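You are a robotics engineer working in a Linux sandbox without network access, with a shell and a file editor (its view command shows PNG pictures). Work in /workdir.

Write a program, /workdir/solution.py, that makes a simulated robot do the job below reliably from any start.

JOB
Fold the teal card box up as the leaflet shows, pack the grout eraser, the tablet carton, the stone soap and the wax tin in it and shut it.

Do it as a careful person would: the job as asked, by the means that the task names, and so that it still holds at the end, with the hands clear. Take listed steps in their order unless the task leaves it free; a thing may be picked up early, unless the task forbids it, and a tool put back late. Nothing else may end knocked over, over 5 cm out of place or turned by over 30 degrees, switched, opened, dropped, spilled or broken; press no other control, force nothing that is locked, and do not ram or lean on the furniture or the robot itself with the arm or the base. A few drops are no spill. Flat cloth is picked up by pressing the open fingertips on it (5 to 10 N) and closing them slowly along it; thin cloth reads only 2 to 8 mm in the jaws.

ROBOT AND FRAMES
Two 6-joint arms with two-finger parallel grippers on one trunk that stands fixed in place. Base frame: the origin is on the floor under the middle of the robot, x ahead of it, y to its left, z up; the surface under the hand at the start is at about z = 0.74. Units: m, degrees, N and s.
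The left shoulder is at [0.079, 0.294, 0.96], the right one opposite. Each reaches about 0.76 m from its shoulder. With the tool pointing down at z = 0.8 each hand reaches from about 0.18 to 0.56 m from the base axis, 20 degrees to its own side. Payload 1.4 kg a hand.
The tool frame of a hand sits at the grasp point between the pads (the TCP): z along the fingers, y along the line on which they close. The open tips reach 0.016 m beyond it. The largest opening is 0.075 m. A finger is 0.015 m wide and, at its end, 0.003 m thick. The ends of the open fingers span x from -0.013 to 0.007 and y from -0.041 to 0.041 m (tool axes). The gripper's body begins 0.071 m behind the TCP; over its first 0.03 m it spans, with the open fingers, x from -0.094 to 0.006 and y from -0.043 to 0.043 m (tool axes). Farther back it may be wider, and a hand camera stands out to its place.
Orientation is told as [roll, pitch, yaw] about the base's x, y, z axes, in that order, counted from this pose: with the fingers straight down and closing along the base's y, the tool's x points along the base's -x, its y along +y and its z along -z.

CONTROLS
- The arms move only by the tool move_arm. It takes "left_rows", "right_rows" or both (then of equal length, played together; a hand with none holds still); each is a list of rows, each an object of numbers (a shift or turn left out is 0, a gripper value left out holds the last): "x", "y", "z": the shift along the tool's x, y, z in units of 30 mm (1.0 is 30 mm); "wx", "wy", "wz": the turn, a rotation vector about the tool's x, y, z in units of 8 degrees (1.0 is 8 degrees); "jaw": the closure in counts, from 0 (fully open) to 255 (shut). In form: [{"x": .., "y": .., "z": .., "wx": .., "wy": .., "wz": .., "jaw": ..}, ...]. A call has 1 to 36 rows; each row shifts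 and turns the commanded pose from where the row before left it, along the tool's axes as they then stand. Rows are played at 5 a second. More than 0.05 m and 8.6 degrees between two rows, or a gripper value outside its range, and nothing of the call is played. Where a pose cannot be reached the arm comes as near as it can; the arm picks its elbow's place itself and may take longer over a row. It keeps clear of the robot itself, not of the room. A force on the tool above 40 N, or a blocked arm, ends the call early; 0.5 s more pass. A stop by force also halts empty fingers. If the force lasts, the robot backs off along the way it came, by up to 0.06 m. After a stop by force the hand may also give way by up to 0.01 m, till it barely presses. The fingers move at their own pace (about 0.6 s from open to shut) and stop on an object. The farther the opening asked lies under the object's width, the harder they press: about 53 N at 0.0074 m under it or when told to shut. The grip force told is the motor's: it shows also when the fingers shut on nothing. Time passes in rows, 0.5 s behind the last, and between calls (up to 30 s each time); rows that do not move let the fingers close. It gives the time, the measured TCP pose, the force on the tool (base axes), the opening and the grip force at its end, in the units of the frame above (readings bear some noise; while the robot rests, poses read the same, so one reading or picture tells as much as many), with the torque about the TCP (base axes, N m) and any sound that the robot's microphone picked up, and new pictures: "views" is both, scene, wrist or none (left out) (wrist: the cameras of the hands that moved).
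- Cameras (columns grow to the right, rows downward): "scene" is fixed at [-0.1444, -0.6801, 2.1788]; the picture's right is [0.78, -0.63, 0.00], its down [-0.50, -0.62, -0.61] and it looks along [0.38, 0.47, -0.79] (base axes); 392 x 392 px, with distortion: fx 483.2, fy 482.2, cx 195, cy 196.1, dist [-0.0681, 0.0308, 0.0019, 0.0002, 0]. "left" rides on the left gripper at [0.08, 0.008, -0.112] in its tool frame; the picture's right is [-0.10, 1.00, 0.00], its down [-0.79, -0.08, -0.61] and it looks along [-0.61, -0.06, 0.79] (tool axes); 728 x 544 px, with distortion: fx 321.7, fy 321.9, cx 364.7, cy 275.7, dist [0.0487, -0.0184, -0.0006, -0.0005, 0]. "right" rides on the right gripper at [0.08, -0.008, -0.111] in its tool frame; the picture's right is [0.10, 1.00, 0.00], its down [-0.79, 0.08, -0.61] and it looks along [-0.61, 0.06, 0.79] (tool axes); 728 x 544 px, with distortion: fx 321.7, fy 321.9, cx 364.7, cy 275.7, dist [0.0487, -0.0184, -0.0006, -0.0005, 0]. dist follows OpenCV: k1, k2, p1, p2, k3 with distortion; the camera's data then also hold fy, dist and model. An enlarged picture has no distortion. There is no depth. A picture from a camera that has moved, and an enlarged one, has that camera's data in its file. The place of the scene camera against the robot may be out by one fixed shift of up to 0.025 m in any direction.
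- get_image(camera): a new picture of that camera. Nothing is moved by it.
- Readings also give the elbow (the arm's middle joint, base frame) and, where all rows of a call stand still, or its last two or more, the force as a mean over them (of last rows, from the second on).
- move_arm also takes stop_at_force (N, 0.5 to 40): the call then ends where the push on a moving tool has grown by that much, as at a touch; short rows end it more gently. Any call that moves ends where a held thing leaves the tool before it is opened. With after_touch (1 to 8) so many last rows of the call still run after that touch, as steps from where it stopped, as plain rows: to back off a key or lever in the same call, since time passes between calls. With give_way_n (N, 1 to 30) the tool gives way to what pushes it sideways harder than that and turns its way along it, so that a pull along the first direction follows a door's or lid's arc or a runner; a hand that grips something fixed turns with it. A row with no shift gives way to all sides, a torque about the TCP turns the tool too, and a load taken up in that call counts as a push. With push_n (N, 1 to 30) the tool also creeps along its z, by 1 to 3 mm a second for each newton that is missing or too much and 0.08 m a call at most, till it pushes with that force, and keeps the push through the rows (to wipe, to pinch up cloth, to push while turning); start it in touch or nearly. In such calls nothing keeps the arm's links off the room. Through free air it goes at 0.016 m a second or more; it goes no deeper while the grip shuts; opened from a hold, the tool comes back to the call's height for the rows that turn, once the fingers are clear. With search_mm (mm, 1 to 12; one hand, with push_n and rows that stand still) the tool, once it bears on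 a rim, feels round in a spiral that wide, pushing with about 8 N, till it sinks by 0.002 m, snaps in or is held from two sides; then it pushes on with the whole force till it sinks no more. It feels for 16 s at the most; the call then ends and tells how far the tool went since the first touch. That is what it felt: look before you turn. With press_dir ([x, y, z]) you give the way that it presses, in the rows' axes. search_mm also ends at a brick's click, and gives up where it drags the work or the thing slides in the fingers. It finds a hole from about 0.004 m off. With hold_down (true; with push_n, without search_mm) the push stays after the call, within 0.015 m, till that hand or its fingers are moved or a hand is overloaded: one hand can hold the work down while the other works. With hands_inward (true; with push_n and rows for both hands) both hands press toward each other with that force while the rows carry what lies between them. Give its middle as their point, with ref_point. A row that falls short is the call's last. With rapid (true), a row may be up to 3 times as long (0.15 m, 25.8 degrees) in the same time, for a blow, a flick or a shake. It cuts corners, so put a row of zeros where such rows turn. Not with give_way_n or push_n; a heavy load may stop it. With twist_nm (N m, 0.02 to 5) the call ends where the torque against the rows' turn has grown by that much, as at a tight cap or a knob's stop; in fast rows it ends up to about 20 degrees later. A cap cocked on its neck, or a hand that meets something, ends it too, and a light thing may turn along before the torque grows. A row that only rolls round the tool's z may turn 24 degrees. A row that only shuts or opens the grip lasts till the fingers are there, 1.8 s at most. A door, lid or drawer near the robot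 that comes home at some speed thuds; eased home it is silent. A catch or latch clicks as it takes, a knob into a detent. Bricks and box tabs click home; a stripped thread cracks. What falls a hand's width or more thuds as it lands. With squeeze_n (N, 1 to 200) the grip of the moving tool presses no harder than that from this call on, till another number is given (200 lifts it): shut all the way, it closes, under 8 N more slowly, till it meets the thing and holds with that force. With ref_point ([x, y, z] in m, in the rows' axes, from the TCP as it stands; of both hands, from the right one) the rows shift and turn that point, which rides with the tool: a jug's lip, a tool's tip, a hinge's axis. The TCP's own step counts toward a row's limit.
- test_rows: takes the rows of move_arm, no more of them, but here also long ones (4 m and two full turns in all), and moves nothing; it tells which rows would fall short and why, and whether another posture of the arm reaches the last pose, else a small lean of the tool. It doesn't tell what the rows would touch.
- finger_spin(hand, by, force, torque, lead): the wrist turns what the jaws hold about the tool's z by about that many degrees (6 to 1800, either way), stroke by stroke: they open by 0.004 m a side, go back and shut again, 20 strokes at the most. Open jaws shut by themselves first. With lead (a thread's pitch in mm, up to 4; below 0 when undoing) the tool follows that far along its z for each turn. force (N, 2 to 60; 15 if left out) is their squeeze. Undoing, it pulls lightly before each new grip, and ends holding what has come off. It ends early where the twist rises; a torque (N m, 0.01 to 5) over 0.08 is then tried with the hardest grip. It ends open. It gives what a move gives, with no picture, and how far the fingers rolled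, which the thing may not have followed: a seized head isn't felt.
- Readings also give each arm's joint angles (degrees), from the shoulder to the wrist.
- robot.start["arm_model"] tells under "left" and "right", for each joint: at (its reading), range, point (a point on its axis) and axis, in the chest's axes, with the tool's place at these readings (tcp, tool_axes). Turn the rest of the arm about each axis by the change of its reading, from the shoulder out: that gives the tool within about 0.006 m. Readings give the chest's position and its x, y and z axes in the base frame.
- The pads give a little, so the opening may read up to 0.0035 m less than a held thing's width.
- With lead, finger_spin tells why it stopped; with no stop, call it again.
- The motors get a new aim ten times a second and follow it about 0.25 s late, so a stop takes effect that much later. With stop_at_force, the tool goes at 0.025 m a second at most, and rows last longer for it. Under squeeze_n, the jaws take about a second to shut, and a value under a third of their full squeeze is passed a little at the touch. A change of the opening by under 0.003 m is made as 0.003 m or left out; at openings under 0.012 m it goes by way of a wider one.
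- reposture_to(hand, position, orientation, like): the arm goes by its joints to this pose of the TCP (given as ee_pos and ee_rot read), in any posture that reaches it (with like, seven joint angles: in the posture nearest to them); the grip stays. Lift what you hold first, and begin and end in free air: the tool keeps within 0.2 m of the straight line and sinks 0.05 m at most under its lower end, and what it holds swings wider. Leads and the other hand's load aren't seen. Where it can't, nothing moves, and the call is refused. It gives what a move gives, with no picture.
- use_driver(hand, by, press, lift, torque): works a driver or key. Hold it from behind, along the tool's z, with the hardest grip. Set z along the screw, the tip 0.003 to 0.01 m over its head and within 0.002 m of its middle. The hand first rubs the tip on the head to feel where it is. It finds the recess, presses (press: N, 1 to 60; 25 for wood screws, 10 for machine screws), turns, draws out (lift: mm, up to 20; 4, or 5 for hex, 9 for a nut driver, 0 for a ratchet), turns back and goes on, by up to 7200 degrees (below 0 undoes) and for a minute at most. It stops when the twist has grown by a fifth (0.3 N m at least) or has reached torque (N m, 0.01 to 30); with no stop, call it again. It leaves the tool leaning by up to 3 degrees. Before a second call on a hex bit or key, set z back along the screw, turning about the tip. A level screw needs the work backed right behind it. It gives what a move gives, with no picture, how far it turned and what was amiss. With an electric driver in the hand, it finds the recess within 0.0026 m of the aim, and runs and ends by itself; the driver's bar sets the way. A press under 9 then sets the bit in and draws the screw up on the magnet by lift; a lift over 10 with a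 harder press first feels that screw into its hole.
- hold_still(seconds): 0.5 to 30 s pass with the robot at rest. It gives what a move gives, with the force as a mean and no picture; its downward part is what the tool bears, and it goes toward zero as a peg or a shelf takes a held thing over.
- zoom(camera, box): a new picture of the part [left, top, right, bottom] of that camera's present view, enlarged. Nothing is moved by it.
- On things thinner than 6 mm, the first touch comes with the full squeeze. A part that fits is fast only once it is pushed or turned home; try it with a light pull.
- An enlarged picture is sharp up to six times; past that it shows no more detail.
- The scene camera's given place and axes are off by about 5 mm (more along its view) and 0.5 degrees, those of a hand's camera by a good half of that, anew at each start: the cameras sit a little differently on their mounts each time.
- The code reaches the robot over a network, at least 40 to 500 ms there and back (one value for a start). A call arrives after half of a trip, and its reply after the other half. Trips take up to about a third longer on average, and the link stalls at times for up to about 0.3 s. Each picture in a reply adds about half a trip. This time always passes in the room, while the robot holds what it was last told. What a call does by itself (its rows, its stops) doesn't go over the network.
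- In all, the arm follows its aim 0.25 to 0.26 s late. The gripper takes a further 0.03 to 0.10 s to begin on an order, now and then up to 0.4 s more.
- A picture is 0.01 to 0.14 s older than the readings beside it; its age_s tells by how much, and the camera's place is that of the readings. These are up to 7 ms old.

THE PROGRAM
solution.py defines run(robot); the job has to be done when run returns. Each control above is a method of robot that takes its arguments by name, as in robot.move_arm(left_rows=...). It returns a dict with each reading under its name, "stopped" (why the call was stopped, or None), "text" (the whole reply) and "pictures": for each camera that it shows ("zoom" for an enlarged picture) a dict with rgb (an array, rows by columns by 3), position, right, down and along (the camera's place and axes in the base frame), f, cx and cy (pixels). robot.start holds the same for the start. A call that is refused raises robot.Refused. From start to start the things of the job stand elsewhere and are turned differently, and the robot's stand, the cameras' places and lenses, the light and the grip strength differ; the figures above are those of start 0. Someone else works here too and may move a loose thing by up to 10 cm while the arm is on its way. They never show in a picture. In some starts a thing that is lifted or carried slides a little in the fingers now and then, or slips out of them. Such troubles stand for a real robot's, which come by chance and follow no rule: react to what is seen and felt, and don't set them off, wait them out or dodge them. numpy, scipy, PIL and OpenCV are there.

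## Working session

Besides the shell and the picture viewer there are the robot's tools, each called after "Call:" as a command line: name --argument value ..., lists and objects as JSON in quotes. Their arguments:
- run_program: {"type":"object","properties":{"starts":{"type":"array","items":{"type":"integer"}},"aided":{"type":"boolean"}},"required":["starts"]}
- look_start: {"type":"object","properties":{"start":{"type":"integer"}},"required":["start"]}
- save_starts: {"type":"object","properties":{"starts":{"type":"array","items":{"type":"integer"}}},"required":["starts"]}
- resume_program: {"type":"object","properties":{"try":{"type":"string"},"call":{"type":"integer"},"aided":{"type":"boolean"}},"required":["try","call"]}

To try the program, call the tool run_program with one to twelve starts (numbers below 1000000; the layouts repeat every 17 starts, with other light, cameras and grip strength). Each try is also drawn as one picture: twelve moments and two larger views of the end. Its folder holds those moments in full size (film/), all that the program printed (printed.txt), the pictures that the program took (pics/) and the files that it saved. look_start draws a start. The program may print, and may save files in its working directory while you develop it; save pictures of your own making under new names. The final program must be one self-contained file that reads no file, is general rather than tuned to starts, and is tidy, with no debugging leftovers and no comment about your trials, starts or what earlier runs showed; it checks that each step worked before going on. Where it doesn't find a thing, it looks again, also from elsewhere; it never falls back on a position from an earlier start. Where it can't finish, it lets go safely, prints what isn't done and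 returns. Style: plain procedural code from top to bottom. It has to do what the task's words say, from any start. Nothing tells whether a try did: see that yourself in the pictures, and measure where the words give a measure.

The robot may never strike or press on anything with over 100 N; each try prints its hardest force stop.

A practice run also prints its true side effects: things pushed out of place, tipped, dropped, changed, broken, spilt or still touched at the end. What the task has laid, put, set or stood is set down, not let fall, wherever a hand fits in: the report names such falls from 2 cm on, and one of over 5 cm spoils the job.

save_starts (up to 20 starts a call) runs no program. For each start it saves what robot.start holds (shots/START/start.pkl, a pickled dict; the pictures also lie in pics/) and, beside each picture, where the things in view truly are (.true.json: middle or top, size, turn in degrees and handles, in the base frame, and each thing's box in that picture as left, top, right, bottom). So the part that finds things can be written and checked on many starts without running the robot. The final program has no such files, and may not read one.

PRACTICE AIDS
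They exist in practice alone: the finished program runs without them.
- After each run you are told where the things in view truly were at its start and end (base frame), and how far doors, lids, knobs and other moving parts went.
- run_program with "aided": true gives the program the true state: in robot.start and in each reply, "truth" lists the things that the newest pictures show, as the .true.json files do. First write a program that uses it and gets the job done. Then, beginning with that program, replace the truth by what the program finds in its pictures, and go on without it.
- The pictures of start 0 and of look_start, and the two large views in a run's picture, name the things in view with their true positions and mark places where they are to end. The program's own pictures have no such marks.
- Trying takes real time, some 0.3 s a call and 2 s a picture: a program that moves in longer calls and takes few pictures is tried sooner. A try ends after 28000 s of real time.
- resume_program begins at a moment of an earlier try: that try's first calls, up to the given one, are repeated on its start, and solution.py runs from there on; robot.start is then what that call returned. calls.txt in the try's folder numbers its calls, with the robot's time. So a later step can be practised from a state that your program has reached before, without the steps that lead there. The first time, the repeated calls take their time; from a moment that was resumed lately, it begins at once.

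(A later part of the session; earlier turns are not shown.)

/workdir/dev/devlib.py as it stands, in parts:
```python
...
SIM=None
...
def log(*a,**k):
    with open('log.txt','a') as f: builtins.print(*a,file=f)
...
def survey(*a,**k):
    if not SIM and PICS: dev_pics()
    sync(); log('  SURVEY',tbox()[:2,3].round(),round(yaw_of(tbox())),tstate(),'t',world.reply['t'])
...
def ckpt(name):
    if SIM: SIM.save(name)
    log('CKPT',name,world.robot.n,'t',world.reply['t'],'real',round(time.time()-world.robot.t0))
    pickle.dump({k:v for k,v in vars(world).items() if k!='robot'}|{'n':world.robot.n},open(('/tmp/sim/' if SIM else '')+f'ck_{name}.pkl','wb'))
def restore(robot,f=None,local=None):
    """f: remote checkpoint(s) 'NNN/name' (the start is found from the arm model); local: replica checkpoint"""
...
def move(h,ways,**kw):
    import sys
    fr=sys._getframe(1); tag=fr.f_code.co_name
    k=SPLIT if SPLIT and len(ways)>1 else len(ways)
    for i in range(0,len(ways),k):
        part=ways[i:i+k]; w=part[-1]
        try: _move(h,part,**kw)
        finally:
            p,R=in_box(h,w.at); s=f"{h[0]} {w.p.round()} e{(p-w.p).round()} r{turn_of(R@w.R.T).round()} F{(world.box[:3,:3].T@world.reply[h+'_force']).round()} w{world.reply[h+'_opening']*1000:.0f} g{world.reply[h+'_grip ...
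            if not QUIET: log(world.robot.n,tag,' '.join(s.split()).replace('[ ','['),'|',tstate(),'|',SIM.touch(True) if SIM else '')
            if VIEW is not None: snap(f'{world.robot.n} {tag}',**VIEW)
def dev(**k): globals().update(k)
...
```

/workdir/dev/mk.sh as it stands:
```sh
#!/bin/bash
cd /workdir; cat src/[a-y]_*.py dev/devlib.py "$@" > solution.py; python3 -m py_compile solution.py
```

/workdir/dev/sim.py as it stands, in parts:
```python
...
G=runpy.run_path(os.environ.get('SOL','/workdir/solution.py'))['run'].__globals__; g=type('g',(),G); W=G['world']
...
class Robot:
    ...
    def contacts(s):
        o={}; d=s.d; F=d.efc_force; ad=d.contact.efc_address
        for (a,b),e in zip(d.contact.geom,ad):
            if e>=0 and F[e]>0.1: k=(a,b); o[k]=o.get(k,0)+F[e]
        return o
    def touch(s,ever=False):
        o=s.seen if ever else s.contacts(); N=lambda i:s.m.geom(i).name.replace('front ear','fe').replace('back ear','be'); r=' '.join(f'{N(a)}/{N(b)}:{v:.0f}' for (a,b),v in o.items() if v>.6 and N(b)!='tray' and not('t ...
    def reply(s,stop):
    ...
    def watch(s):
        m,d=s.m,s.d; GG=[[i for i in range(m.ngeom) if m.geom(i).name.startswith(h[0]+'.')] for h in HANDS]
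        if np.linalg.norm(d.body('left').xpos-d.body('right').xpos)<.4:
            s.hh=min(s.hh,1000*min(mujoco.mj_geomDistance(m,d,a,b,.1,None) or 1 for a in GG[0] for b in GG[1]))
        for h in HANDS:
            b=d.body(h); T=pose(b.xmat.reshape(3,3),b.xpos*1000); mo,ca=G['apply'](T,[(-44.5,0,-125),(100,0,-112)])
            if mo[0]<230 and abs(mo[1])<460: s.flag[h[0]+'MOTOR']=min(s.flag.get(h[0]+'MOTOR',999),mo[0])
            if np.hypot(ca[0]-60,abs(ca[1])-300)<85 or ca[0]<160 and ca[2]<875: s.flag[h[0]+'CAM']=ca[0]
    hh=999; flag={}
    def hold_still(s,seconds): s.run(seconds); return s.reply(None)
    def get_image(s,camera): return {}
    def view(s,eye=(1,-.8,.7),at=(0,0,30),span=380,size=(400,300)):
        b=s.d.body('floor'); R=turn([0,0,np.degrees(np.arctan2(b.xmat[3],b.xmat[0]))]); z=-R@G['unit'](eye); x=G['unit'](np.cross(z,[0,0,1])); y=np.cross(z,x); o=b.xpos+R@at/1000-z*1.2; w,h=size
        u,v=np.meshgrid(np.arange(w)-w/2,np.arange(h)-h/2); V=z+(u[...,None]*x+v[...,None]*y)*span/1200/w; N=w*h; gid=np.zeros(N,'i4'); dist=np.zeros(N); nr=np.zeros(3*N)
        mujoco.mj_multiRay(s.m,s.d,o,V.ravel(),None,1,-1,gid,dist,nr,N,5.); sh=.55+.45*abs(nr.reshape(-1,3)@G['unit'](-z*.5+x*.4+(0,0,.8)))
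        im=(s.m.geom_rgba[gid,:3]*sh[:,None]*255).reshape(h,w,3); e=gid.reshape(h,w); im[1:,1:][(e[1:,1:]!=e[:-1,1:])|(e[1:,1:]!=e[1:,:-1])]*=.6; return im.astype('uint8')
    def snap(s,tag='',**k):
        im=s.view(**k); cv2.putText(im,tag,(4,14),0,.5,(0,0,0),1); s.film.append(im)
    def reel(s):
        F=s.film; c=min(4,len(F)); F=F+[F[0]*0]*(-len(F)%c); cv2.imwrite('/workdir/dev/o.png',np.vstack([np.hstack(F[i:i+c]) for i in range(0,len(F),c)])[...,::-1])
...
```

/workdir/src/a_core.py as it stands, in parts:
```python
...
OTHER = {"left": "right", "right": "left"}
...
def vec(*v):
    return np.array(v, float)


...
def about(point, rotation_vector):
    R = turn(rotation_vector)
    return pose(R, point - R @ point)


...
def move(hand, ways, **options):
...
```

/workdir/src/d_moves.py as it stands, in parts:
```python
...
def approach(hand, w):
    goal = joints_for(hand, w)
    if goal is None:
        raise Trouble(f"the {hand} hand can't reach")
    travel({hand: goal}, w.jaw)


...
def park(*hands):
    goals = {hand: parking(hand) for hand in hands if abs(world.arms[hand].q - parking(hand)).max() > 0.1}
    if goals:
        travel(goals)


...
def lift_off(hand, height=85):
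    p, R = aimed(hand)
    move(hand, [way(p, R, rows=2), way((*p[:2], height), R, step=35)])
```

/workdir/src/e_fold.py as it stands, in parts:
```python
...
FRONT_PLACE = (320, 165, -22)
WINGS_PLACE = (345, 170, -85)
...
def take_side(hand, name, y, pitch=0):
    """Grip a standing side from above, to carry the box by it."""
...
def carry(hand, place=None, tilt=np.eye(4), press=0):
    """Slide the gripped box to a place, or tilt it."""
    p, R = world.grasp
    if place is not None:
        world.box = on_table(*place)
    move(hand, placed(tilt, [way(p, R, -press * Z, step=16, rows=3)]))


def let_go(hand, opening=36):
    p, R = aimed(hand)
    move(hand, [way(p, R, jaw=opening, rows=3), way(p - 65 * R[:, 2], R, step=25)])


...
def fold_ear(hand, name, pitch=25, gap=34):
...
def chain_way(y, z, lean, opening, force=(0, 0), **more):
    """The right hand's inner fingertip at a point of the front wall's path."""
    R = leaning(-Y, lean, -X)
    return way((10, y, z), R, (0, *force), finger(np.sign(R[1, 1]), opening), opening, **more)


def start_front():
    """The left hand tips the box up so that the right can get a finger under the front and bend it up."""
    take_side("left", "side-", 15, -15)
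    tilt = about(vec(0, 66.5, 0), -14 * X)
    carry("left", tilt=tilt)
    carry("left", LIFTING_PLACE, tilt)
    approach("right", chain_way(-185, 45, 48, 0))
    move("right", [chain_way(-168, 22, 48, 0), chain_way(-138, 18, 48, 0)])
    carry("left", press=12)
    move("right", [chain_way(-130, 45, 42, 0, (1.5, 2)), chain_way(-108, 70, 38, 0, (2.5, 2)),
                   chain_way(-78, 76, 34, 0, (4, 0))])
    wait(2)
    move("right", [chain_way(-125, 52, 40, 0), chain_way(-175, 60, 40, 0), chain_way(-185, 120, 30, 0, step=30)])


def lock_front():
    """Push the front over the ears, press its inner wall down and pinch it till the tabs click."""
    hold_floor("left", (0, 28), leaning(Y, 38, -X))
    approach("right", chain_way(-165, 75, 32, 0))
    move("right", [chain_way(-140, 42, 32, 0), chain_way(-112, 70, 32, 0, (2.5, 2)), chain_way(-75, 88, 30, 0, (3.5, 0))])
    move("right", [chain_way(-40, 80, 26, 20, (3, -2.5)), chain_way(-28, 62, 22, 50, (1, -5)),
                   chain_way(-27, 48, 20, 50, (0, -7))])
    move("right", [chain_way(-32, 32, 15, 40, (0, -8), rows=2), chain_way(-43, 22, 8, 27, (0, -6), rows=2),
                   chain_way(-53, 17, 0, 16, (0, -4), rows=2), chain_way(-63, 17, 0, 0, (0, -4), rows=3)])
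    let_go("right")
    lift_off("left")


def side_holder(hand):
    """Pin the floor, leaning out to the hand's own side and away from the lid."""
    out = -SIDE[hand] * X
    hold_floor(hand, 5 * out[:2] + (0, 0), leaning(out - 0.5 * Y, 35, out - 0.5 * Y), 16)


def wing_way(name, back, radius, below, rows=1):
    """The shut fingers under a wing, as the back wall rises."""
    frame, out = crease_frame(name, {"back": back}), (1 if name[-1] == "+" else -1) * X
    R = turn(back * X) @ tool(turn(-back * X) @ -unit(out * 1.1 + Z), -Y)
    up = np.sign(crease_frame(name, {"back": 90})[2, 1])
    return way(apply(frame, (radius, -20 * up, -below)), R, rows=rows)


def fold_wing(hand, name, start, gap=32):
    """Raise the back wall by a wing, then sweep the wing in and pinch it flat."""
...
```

View /workdir/dev/o.png

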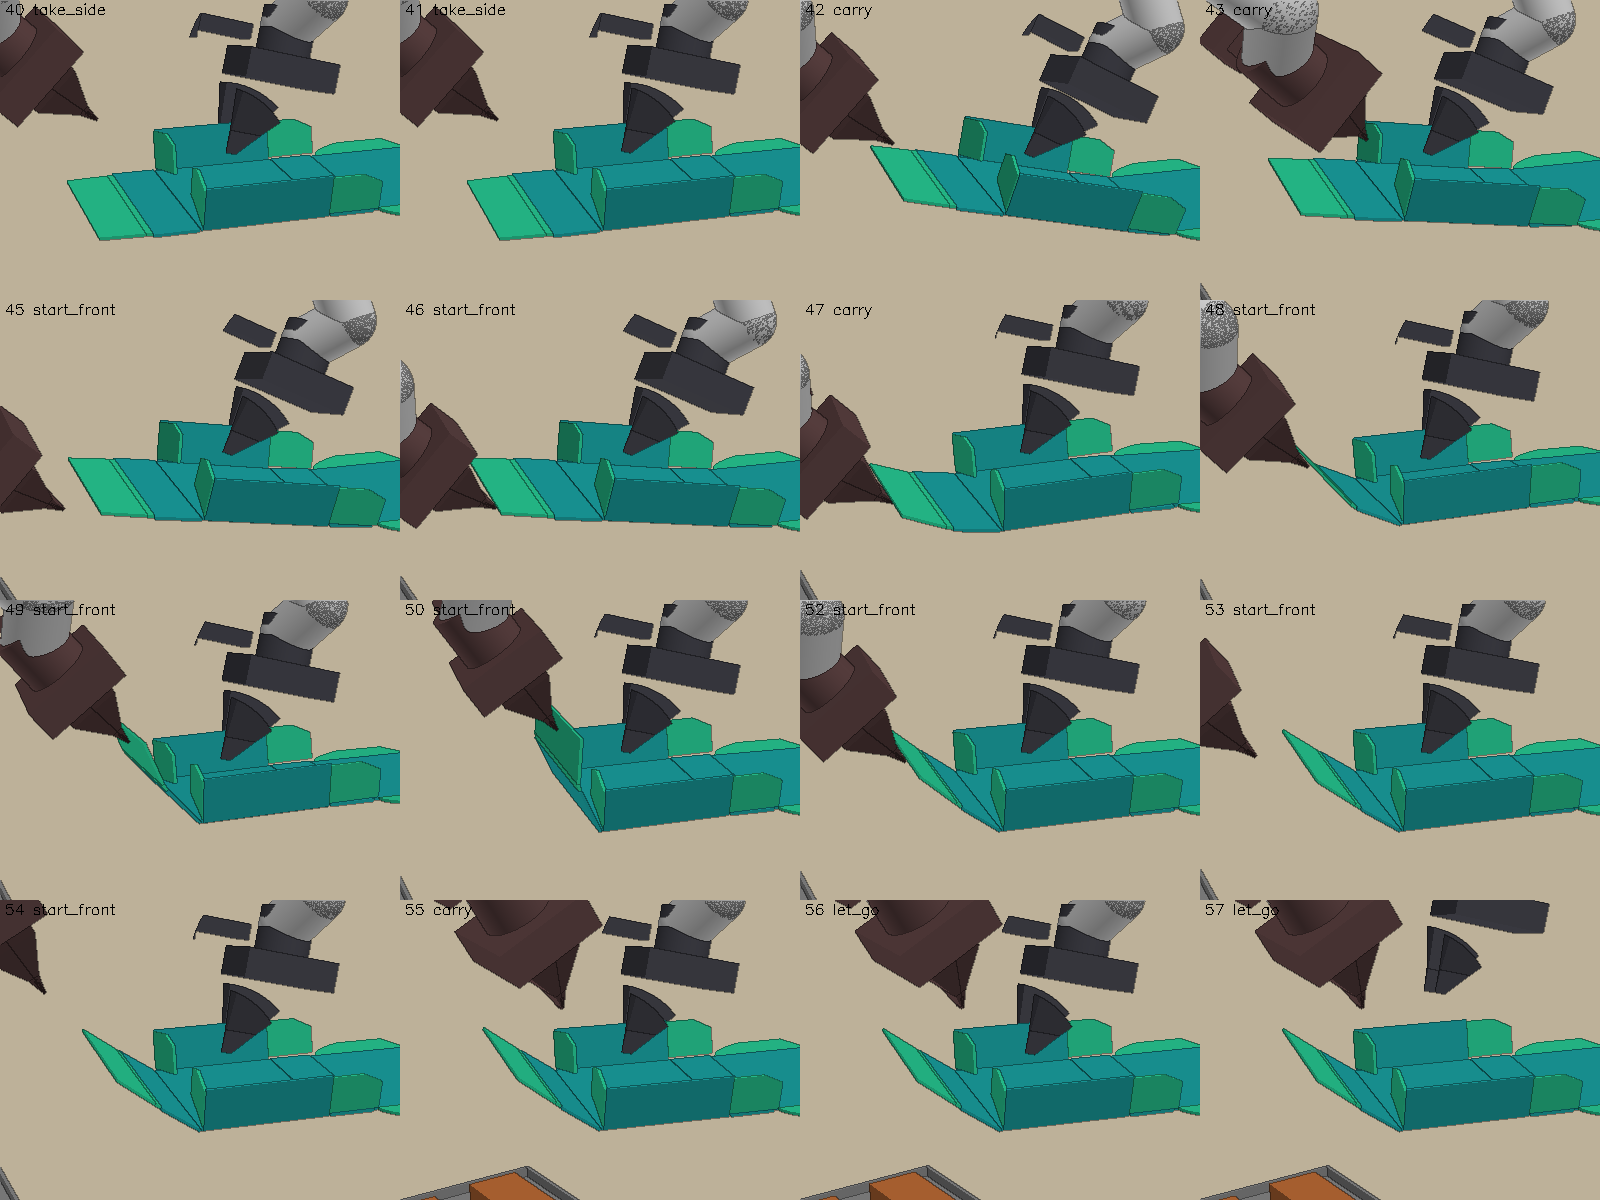

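```bash
cd /workdir; ls runs/033_start0/pics | head -40 | tr '\n' ' '; python3 - <<'E'
import cv2,glob,numpy as np
F=sorted(glob.glob('/workdir/runs/033_start0/pics/*left.png'))[:3]+sorted(glob.glob('/workdir/runs/033_start10/pics/*right.png'))[:3]
I=[cv2.resize(cv2.imread(f),None,fx=.6,fy=.6) for f in F]; cv2.imwrite('/workdir/dev/o2.png',np.vstack([np.hstack(I[:3]),np.hstack(I[3:6])]))
E
```

```text
000_left.json 000_left.png 000_right.json 000_right.png 000_scene.json 000_scene.png 002_left.json 002_left.png 003_left.json 003_left.png 005_left.json 005_left.png 006_left.json 006_left.png 007_left.json 007_left.png 009_left.json 009_left.png 010_left.json 010_left.png 013_right.json 013_right.png 014_right.json 014_right.png 016_right.json 016_right.png 017_right.json 017_right.png 018_right.json 018_right.png 019_right.json 019_right.png 021_right.json 021_right.png 
```

View /workdir/dev/o2.png

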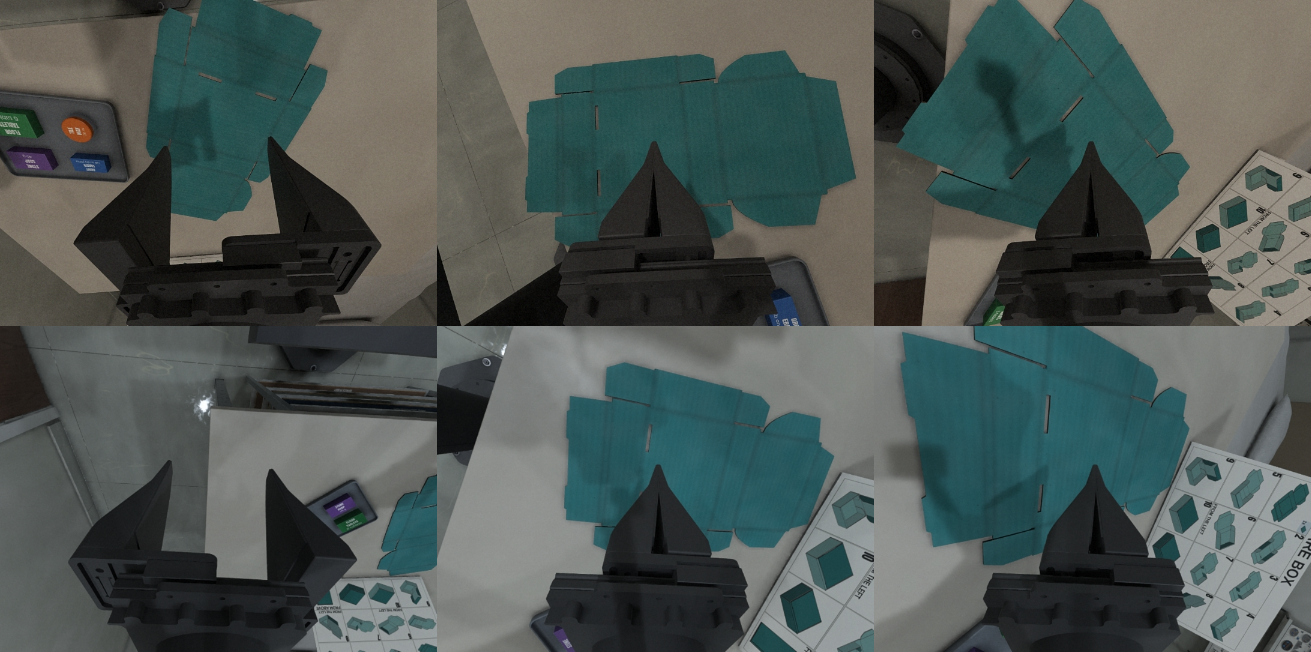

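```bash
cd /workdir; python3 - <<'E'
s=open('/workdir/src/e_fold.py').read()
s=s.replace('''    tilt = about(vec(0, 66.5, 0), -14 * X)
''','''    tilt = about(vec(0, 115, 0), -11 * X)
''')
s=s.replace('''chain_way(-185, 120, 30, 0, step=30)])
''','''chain_way(-185, 120, 30, 0, step=30)])
    park("right")
''')
s=s.replace('''    let_go("right")
    lift_off("left")
''','''    let_go("right")
    park("right")
    lift_off("left")
''')
open('/workdir/src/e_fold.py','w').write(s)
s=open('/workdir/dev/devlib.py').read()
s=s.replace("            if not QUIET: log(","            if QUIET and SIM: SIM.quiet()\n            if not QUIET: log(")
open('/workdir/dev/devlib.py','w').write(s)
s=open('/workdir/dev/sim.py').read()
s=s.replace("    hh=999; flag={}\n","    hh=999; flag={}\n    def quiet(s):\n        if s.flag or s.hh<40: G['log']('   NEAR',s.flag,round(s.hh))\n        s.touch(True)\n")
s=s.replace("o=s.seen if ever else s.contacts(); N=lambda i:s.m.geom(i).name.replace('front ear','fe').replace('back ear','be'); r=' '.join(f'{N(a)}/{N(b)}:{v:.0f}' for (a,b),v in o.items() if v>.6 and N(b)!='tray' and not('table' in N(a) and '.' not in N(b)));","o=s.seen if ever else s.contacts(); N=lambda i:s.m.geom(i).name.replace('front ear','fe').replace('back ear','be').rstrip('2'); D={}\n        for (a,b),v in o.items():\n            if v>.6 and N(b)!='tray' and not('table' in N(a) and '.' not in N(b)): k=N(a)+'/'+N(b); D[k]=max(v,D.get(k,0))\n        r=' '.join(f'{k}:{v:.0f}' for k,v in D.items());")
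open('/workdir/dev/sim.py','w').write(s)
E
cat > dev/k2.py <<'E'
def run(robot):
    restore(robot,local='ears'); park('right'); dev(QUIET=1)
    start_front(); carry('left',FRONT_PLACE); let_go('left'); survey(); ckpt('started')
    dev(QUIET=0,SPLIT=1,VIEW=dict(eye=(1,-.3,.35),at=(0,-40,50),span=330))
    lock_front(); survey(); ckpt('front')
E
dev/mk.sh dev/k2.py && python3 dev/sim.py 1 335 340 -82 | cut -c1-280
```

```text
  SURVEY [323. 167.] -22 box 0,0,0 z-0 t0 front:36 fe-:96 side-:78 fe+:95 side+:78 t 145.1
CKPT started 52 t 145.1 real 3
54 hold_floor l [0 28 10] e[-1 -2 -1] r[0 0 0] F[1 0 2] w-3 g38 | box 0,-0,0 z-0 t0 front:36 fe-:96 side-:78 fe+:95 side+:78 | 
55 hold_floor l [0 28 3] e[1 1 1] r[0 -1 0] F[1 1 18] w-2 g40 | box -0,-0,0 z-0 t0 front:36 fe-:96 side-:78 fe+:95 side+:78 | l.f-/floor:42
57 lock_front r [10 -140 42] e[-1 -1 -1] r[0 0 0] F[0 -5 4] w-3 g38 | box -0,-0,0 z-0 t0 front:36 fe-:96 side-:78 fe+:95 side+:78 | l.f-/floor:16
58 lock_front r [10 -112 70] e[1 8 8] r[2 0 0] F[0 -2 -4] w-3 g39 | box -0,-0,0 z-0 t0 front:58 inner:9 fe-:96 side-:78 fe+:95 side+:78 top:10 | l.f-/floor:17 r.f+/inner:3 r.f-/inner:4
59 lock_front r [10 -75 88] e[1 -2 -3] r[0 0 0] F[0 -8 2] w-3 g39 | box -0,-0,0 z-0 t0 front:71 inner:14 fe-:96 side-:78 fe+:95 side+:78 top:17 | l.f-/floor:16 r.f-/inner:4
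60 lock_front r [10 -40 80] e[1 -3 -2] r[-1 0 0] F[0 -7 5] w20 g1 | box -0,-0,0 z-0 t0 front:87 inner:22 fe-:96 side-:78 fe+:95 side+:78 top:27 | l.f-/floor:16 r.f-/inner:3 r.f+/inner:5
61 lock_front r [10 -28 62] e[1 -6 -4] r[-1 0 0] F[0 -6 9] w50 g0 | box -0,-0,0 z-0 t0 front:83 inner:29 fe-:97 side-:80 fe+:97 side+:80 top:57 | l.f-/floor:16 r.f+/inner:7 inner/fe+:2 inner/fe-:3
62 lock_front r [10 -27 48] e[1 -6 -2] r[-1 0 0] F[0 -5 11] w50 g0 | box -0,0,0 z-0 t0 front:83 inner:51 fe-:97 side-:85 fe+:96 side+:85 top:57 | l.f-/floor:17 r.f+/inner:9 inner/fe+:8 inner/fe-:9
63 lock_front r [10 -32 32] e[1 -3 -1] r[-1 0 0] F[0 -4 12] w40 g1 | box -0,-0,0 z-0 t0 front:85 inner:60 fe-:89 side-:87 fe+:89 side+:87 top:69 | l.f-/floor:17 r.f+/inner:9 inner/fe+:6 inner/fe-:8
64 lock_front r [10 -43 22] e[1 1 4] r[0 0 0] F[0 -3 10] w28 g5 | box -0,-0,0 z-0 t0 front:87 inner:72 fe-:89 side-:87 fe+:89 side+:87 top:71 | l.f-/floor:17 r.f+/inner:12 front/fe+:4 inner/fe+:9 inner/fe-:11 front/fe-:4 r.f-/front:14
65 lock_front r [10 -53 17] e[1 1 5] r[0 0 0] F[0 -3 8] w18 g11 | box -0,-0,-0 z-0 t0 front:89 inner:86 fe-:91 side-:88 fe+:91 side+:88 top:77 | l.f-/floor:26 r.f+/inner:24 r.f-/front:17 front/fe+:8 front/fe-:8 inner/fe+:15 inner/fe-:15 top/fe+:5 top/fe-:5
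   TEXT click
66 lock_front r [10 -63 17] e[1 -1 5] r[0 0 0] F[0 1 4] w9 g53 | box 0,-0,-0 z-0 t0 front:90 inner:90 fe-:90 side-:89 fe+:90 side+:89 top:90 | l.f-/floor:38 r.f+/inner:93 r.f-/front:99 top/fe+:45 top/fe-:9 inner/fe+:7 inner/fe-:7
67 let_go r [10 -63 17] e[1 0 4] r[0 -1 0] F[0 1 0] w36 g0 | box 0,-0,-0 z-0 t0 front:90 inner:90 fe-:90 side-:89 fe+:90 side+:89 top:90 | l.f-/floor:19 r.f+/inner:55 r.f-/front:60 top/fe+:4 top/fe-:4
68 let_go r [10 -63 82] e[1 2 3] r[0 -1 0] F[0 -1 -1] w36 g0 | box 0,-0,-0 z-0 t0 front:90 inner:90 fe-:90 side-:89 fe+:90 side+:89 top:90 | l.f-/floor:17 top/fe+:2 top/fe-:2
70 lift_off l [0 28 3] e[1 0 1] r[0 -1 0] F[1 2 4] w-3 g38 | box 0,-0,-0 z-0 t0 front:90 inner:90 fe-:90 side-:89 fe+:90 side+:89 top:90 | l.f-/floor:17 top/fe+:2 top/fe-:2
71 lift_off l [0 28 85] e[2 0 2] r[0 -1 0] F[-1 0 -2] w-3 g38 | box 0,-0,-0 z-0 t0 front:90 inner:90 fe-:90 side-:89 fe+:90 side+:89 top:90 | l.f-/floor:2 top/fe+:2 top/fe-:2
  SURVEY [323. 167.] -22 box 0,0,0 z-0 t0 front:90 inner:90 fe-:90 side-:89 fe+:90 side+:89 top:90 t 171.4
CKPT front 71 t 171.4 real 8
 sim 171 s real 8 s
```

View /workdir/dev/o.png

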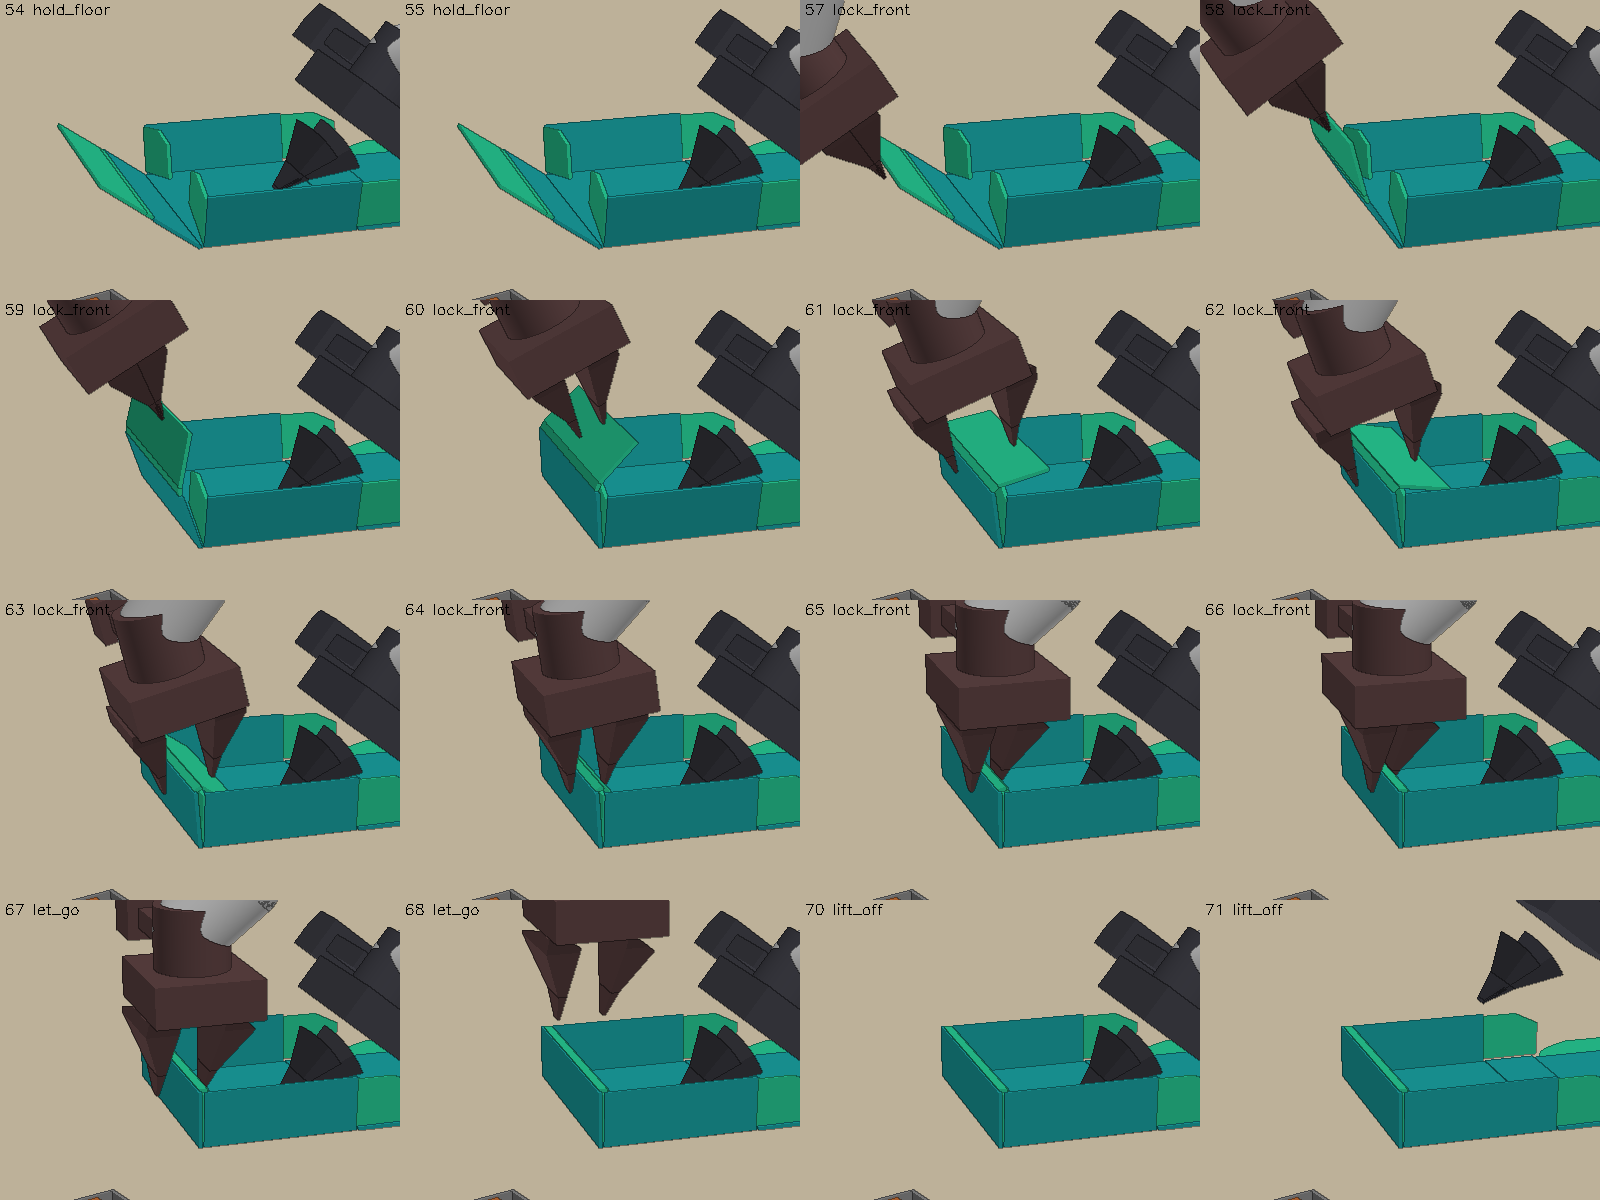

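```bash
cd /workdir; cat > dev/k3.py <<'E'
def run(robot):
    restore(robot,local='front'); dev(QUIET=1)
    take_side('left','side-',0); carry('left',WINGS_PLACE); let_go('left'); survey()
    for hand,name in (('right','back ear+'),('left','back ear-')):
        side_holder(OTHER[hand]); log('thick',fold_ear(hand,name)); lift_off(OTHER[hand]); park(OTHER[hand]); park(hand); survey()
    ckpt('bears')
    dev(QUIET=0,SPLIT=1,VIEW=dict(eye=(.5,-1,.5),at=(0,40,70),span=450))
    take_side('left','side-',0); carry('left',tilt=about(vec(0,-66.5,0),13*X))
    approach('right',wing_way('wing+',12,60,0)); move('right',[wing_way('wing+',12,48,20),wing_way('wing+',12,18,28)])
    carry('left',press=12)
    log('thick',fold_wing('right','wing+',12)); survey(); let_go('left'); ckpt('wing')
E
dev/mk.sh dev/k3.py && python3 dev/sim.py 1 335 340 -82 | cut -c1-280
```

```text
  SURVEY [345. 170.] -85 box 0,0,0 z-0 t0 front:90 inner:90 fe-:91 side-:89 fe+:91 side+:89 top:90 t 180.2
   NEAR {} 24
   NEAR {} 24
   NEAR {} 9
thick 4.57779774879484
   NEAR {} 5
  SURVEY [345. 169.] -85 box 0,0,0 z-0 t0 front:90 inner:90 fe-:91 side-:89 be+:94 fe+:91 side+:89 top:90 t 201.9
   NEAR {} 34
   NEAR {} 17
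   NEAR {} 20
   NEAR {} -10
thick 4.5114808284424415
   NEAR {} 6
  SURVEY [345. 170.] -85 box 0,0,0 z-0 t0 front:90 inner:90 be-:94 fe-:91 side-:89 be+:94 fe+:91 side+:89 top:90 t 225.0
CKPT bears 95 t 225.0 real 6
97 take_side l [-87 0 15] e[1 -1 -1] r[0 0 0] F[0 1 3] w36 g0 | box -0,-0,-0 z-0 t0 front:90 inner:90 be-:94 fe-:91 side-:89 be+:94 fe+:91 side+:89 top:90 | top/fe+:2 top/fe-:2 hh41
98 take_side l [-87 0 15] e[1 -1 -1] r[0 0 0] F[0 1 3] w3 g53 | box 1,0,0 z0 t0 front:90 inner:90 be-:94 fe-:91 side-:89 be+:94 fe+:91 side+:89 top:90 | top/fe+:2 top/fe-:5 l.f-/side-:30 l.f+/side-:27
99 carry l [-87 -5 30] e[-1 -2 -1] r[0 0 0] F[0 3 -5] w3 g53 | box -1,-3,-0 z15 t13 back:-3 front:90 inner:90 be-:94 fe-:91 side-:89 lid:-2 be+:94 fe+:91 side+:89 top:90 | l.f+/side-:30 l.f-/side-:31 top/fe+:2 top/fe-:4
100 run r [130 167 2] e[13 -8 10] r[-1 0 0] F[0 1 0] w-3 g38 | box -1,-3,-0 z15 t13 back:-3 front:90 inner:90 be-:94 fe-:91 side-:89 lid:-2 be+:94 fe+:91 side+:89 top:90 | l.f+/side-:27 l.f-/side-:28 top/fe+:2 top/fe-:3
 sim 234 s real 8 sTraceback (most recent call last):
  File "/workdir/dev/sim.py", line 147, in <module>
    try: G['run'](r)
         ~~~~~~~~^^^
  File "/workdir/solution.py", line 945, in run
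    approach('right',wing_way('wing+',12,60,0)); move('right',[wing_way('wing+',12,48,20),wing_way('wing+',12,18,28)])
                                                 ~~~~^^^^^^^^^^^^^^^^^^^^^^^^^^^^^^^^^^^^^^^^^^^^^^^^^^^^^^^^^^^^^^^^^
  File "/workdir/solution.py", line 896, in move
    try: _move(h,part,**kw)
         ~~~~~^^^^^^^^^^^^^
  File "/workdir/solution.py", line 270, in move
    raise Trouble(f"the {hand} hand can't reach")
<run_path>.Trouble: the right hand can't reach
```

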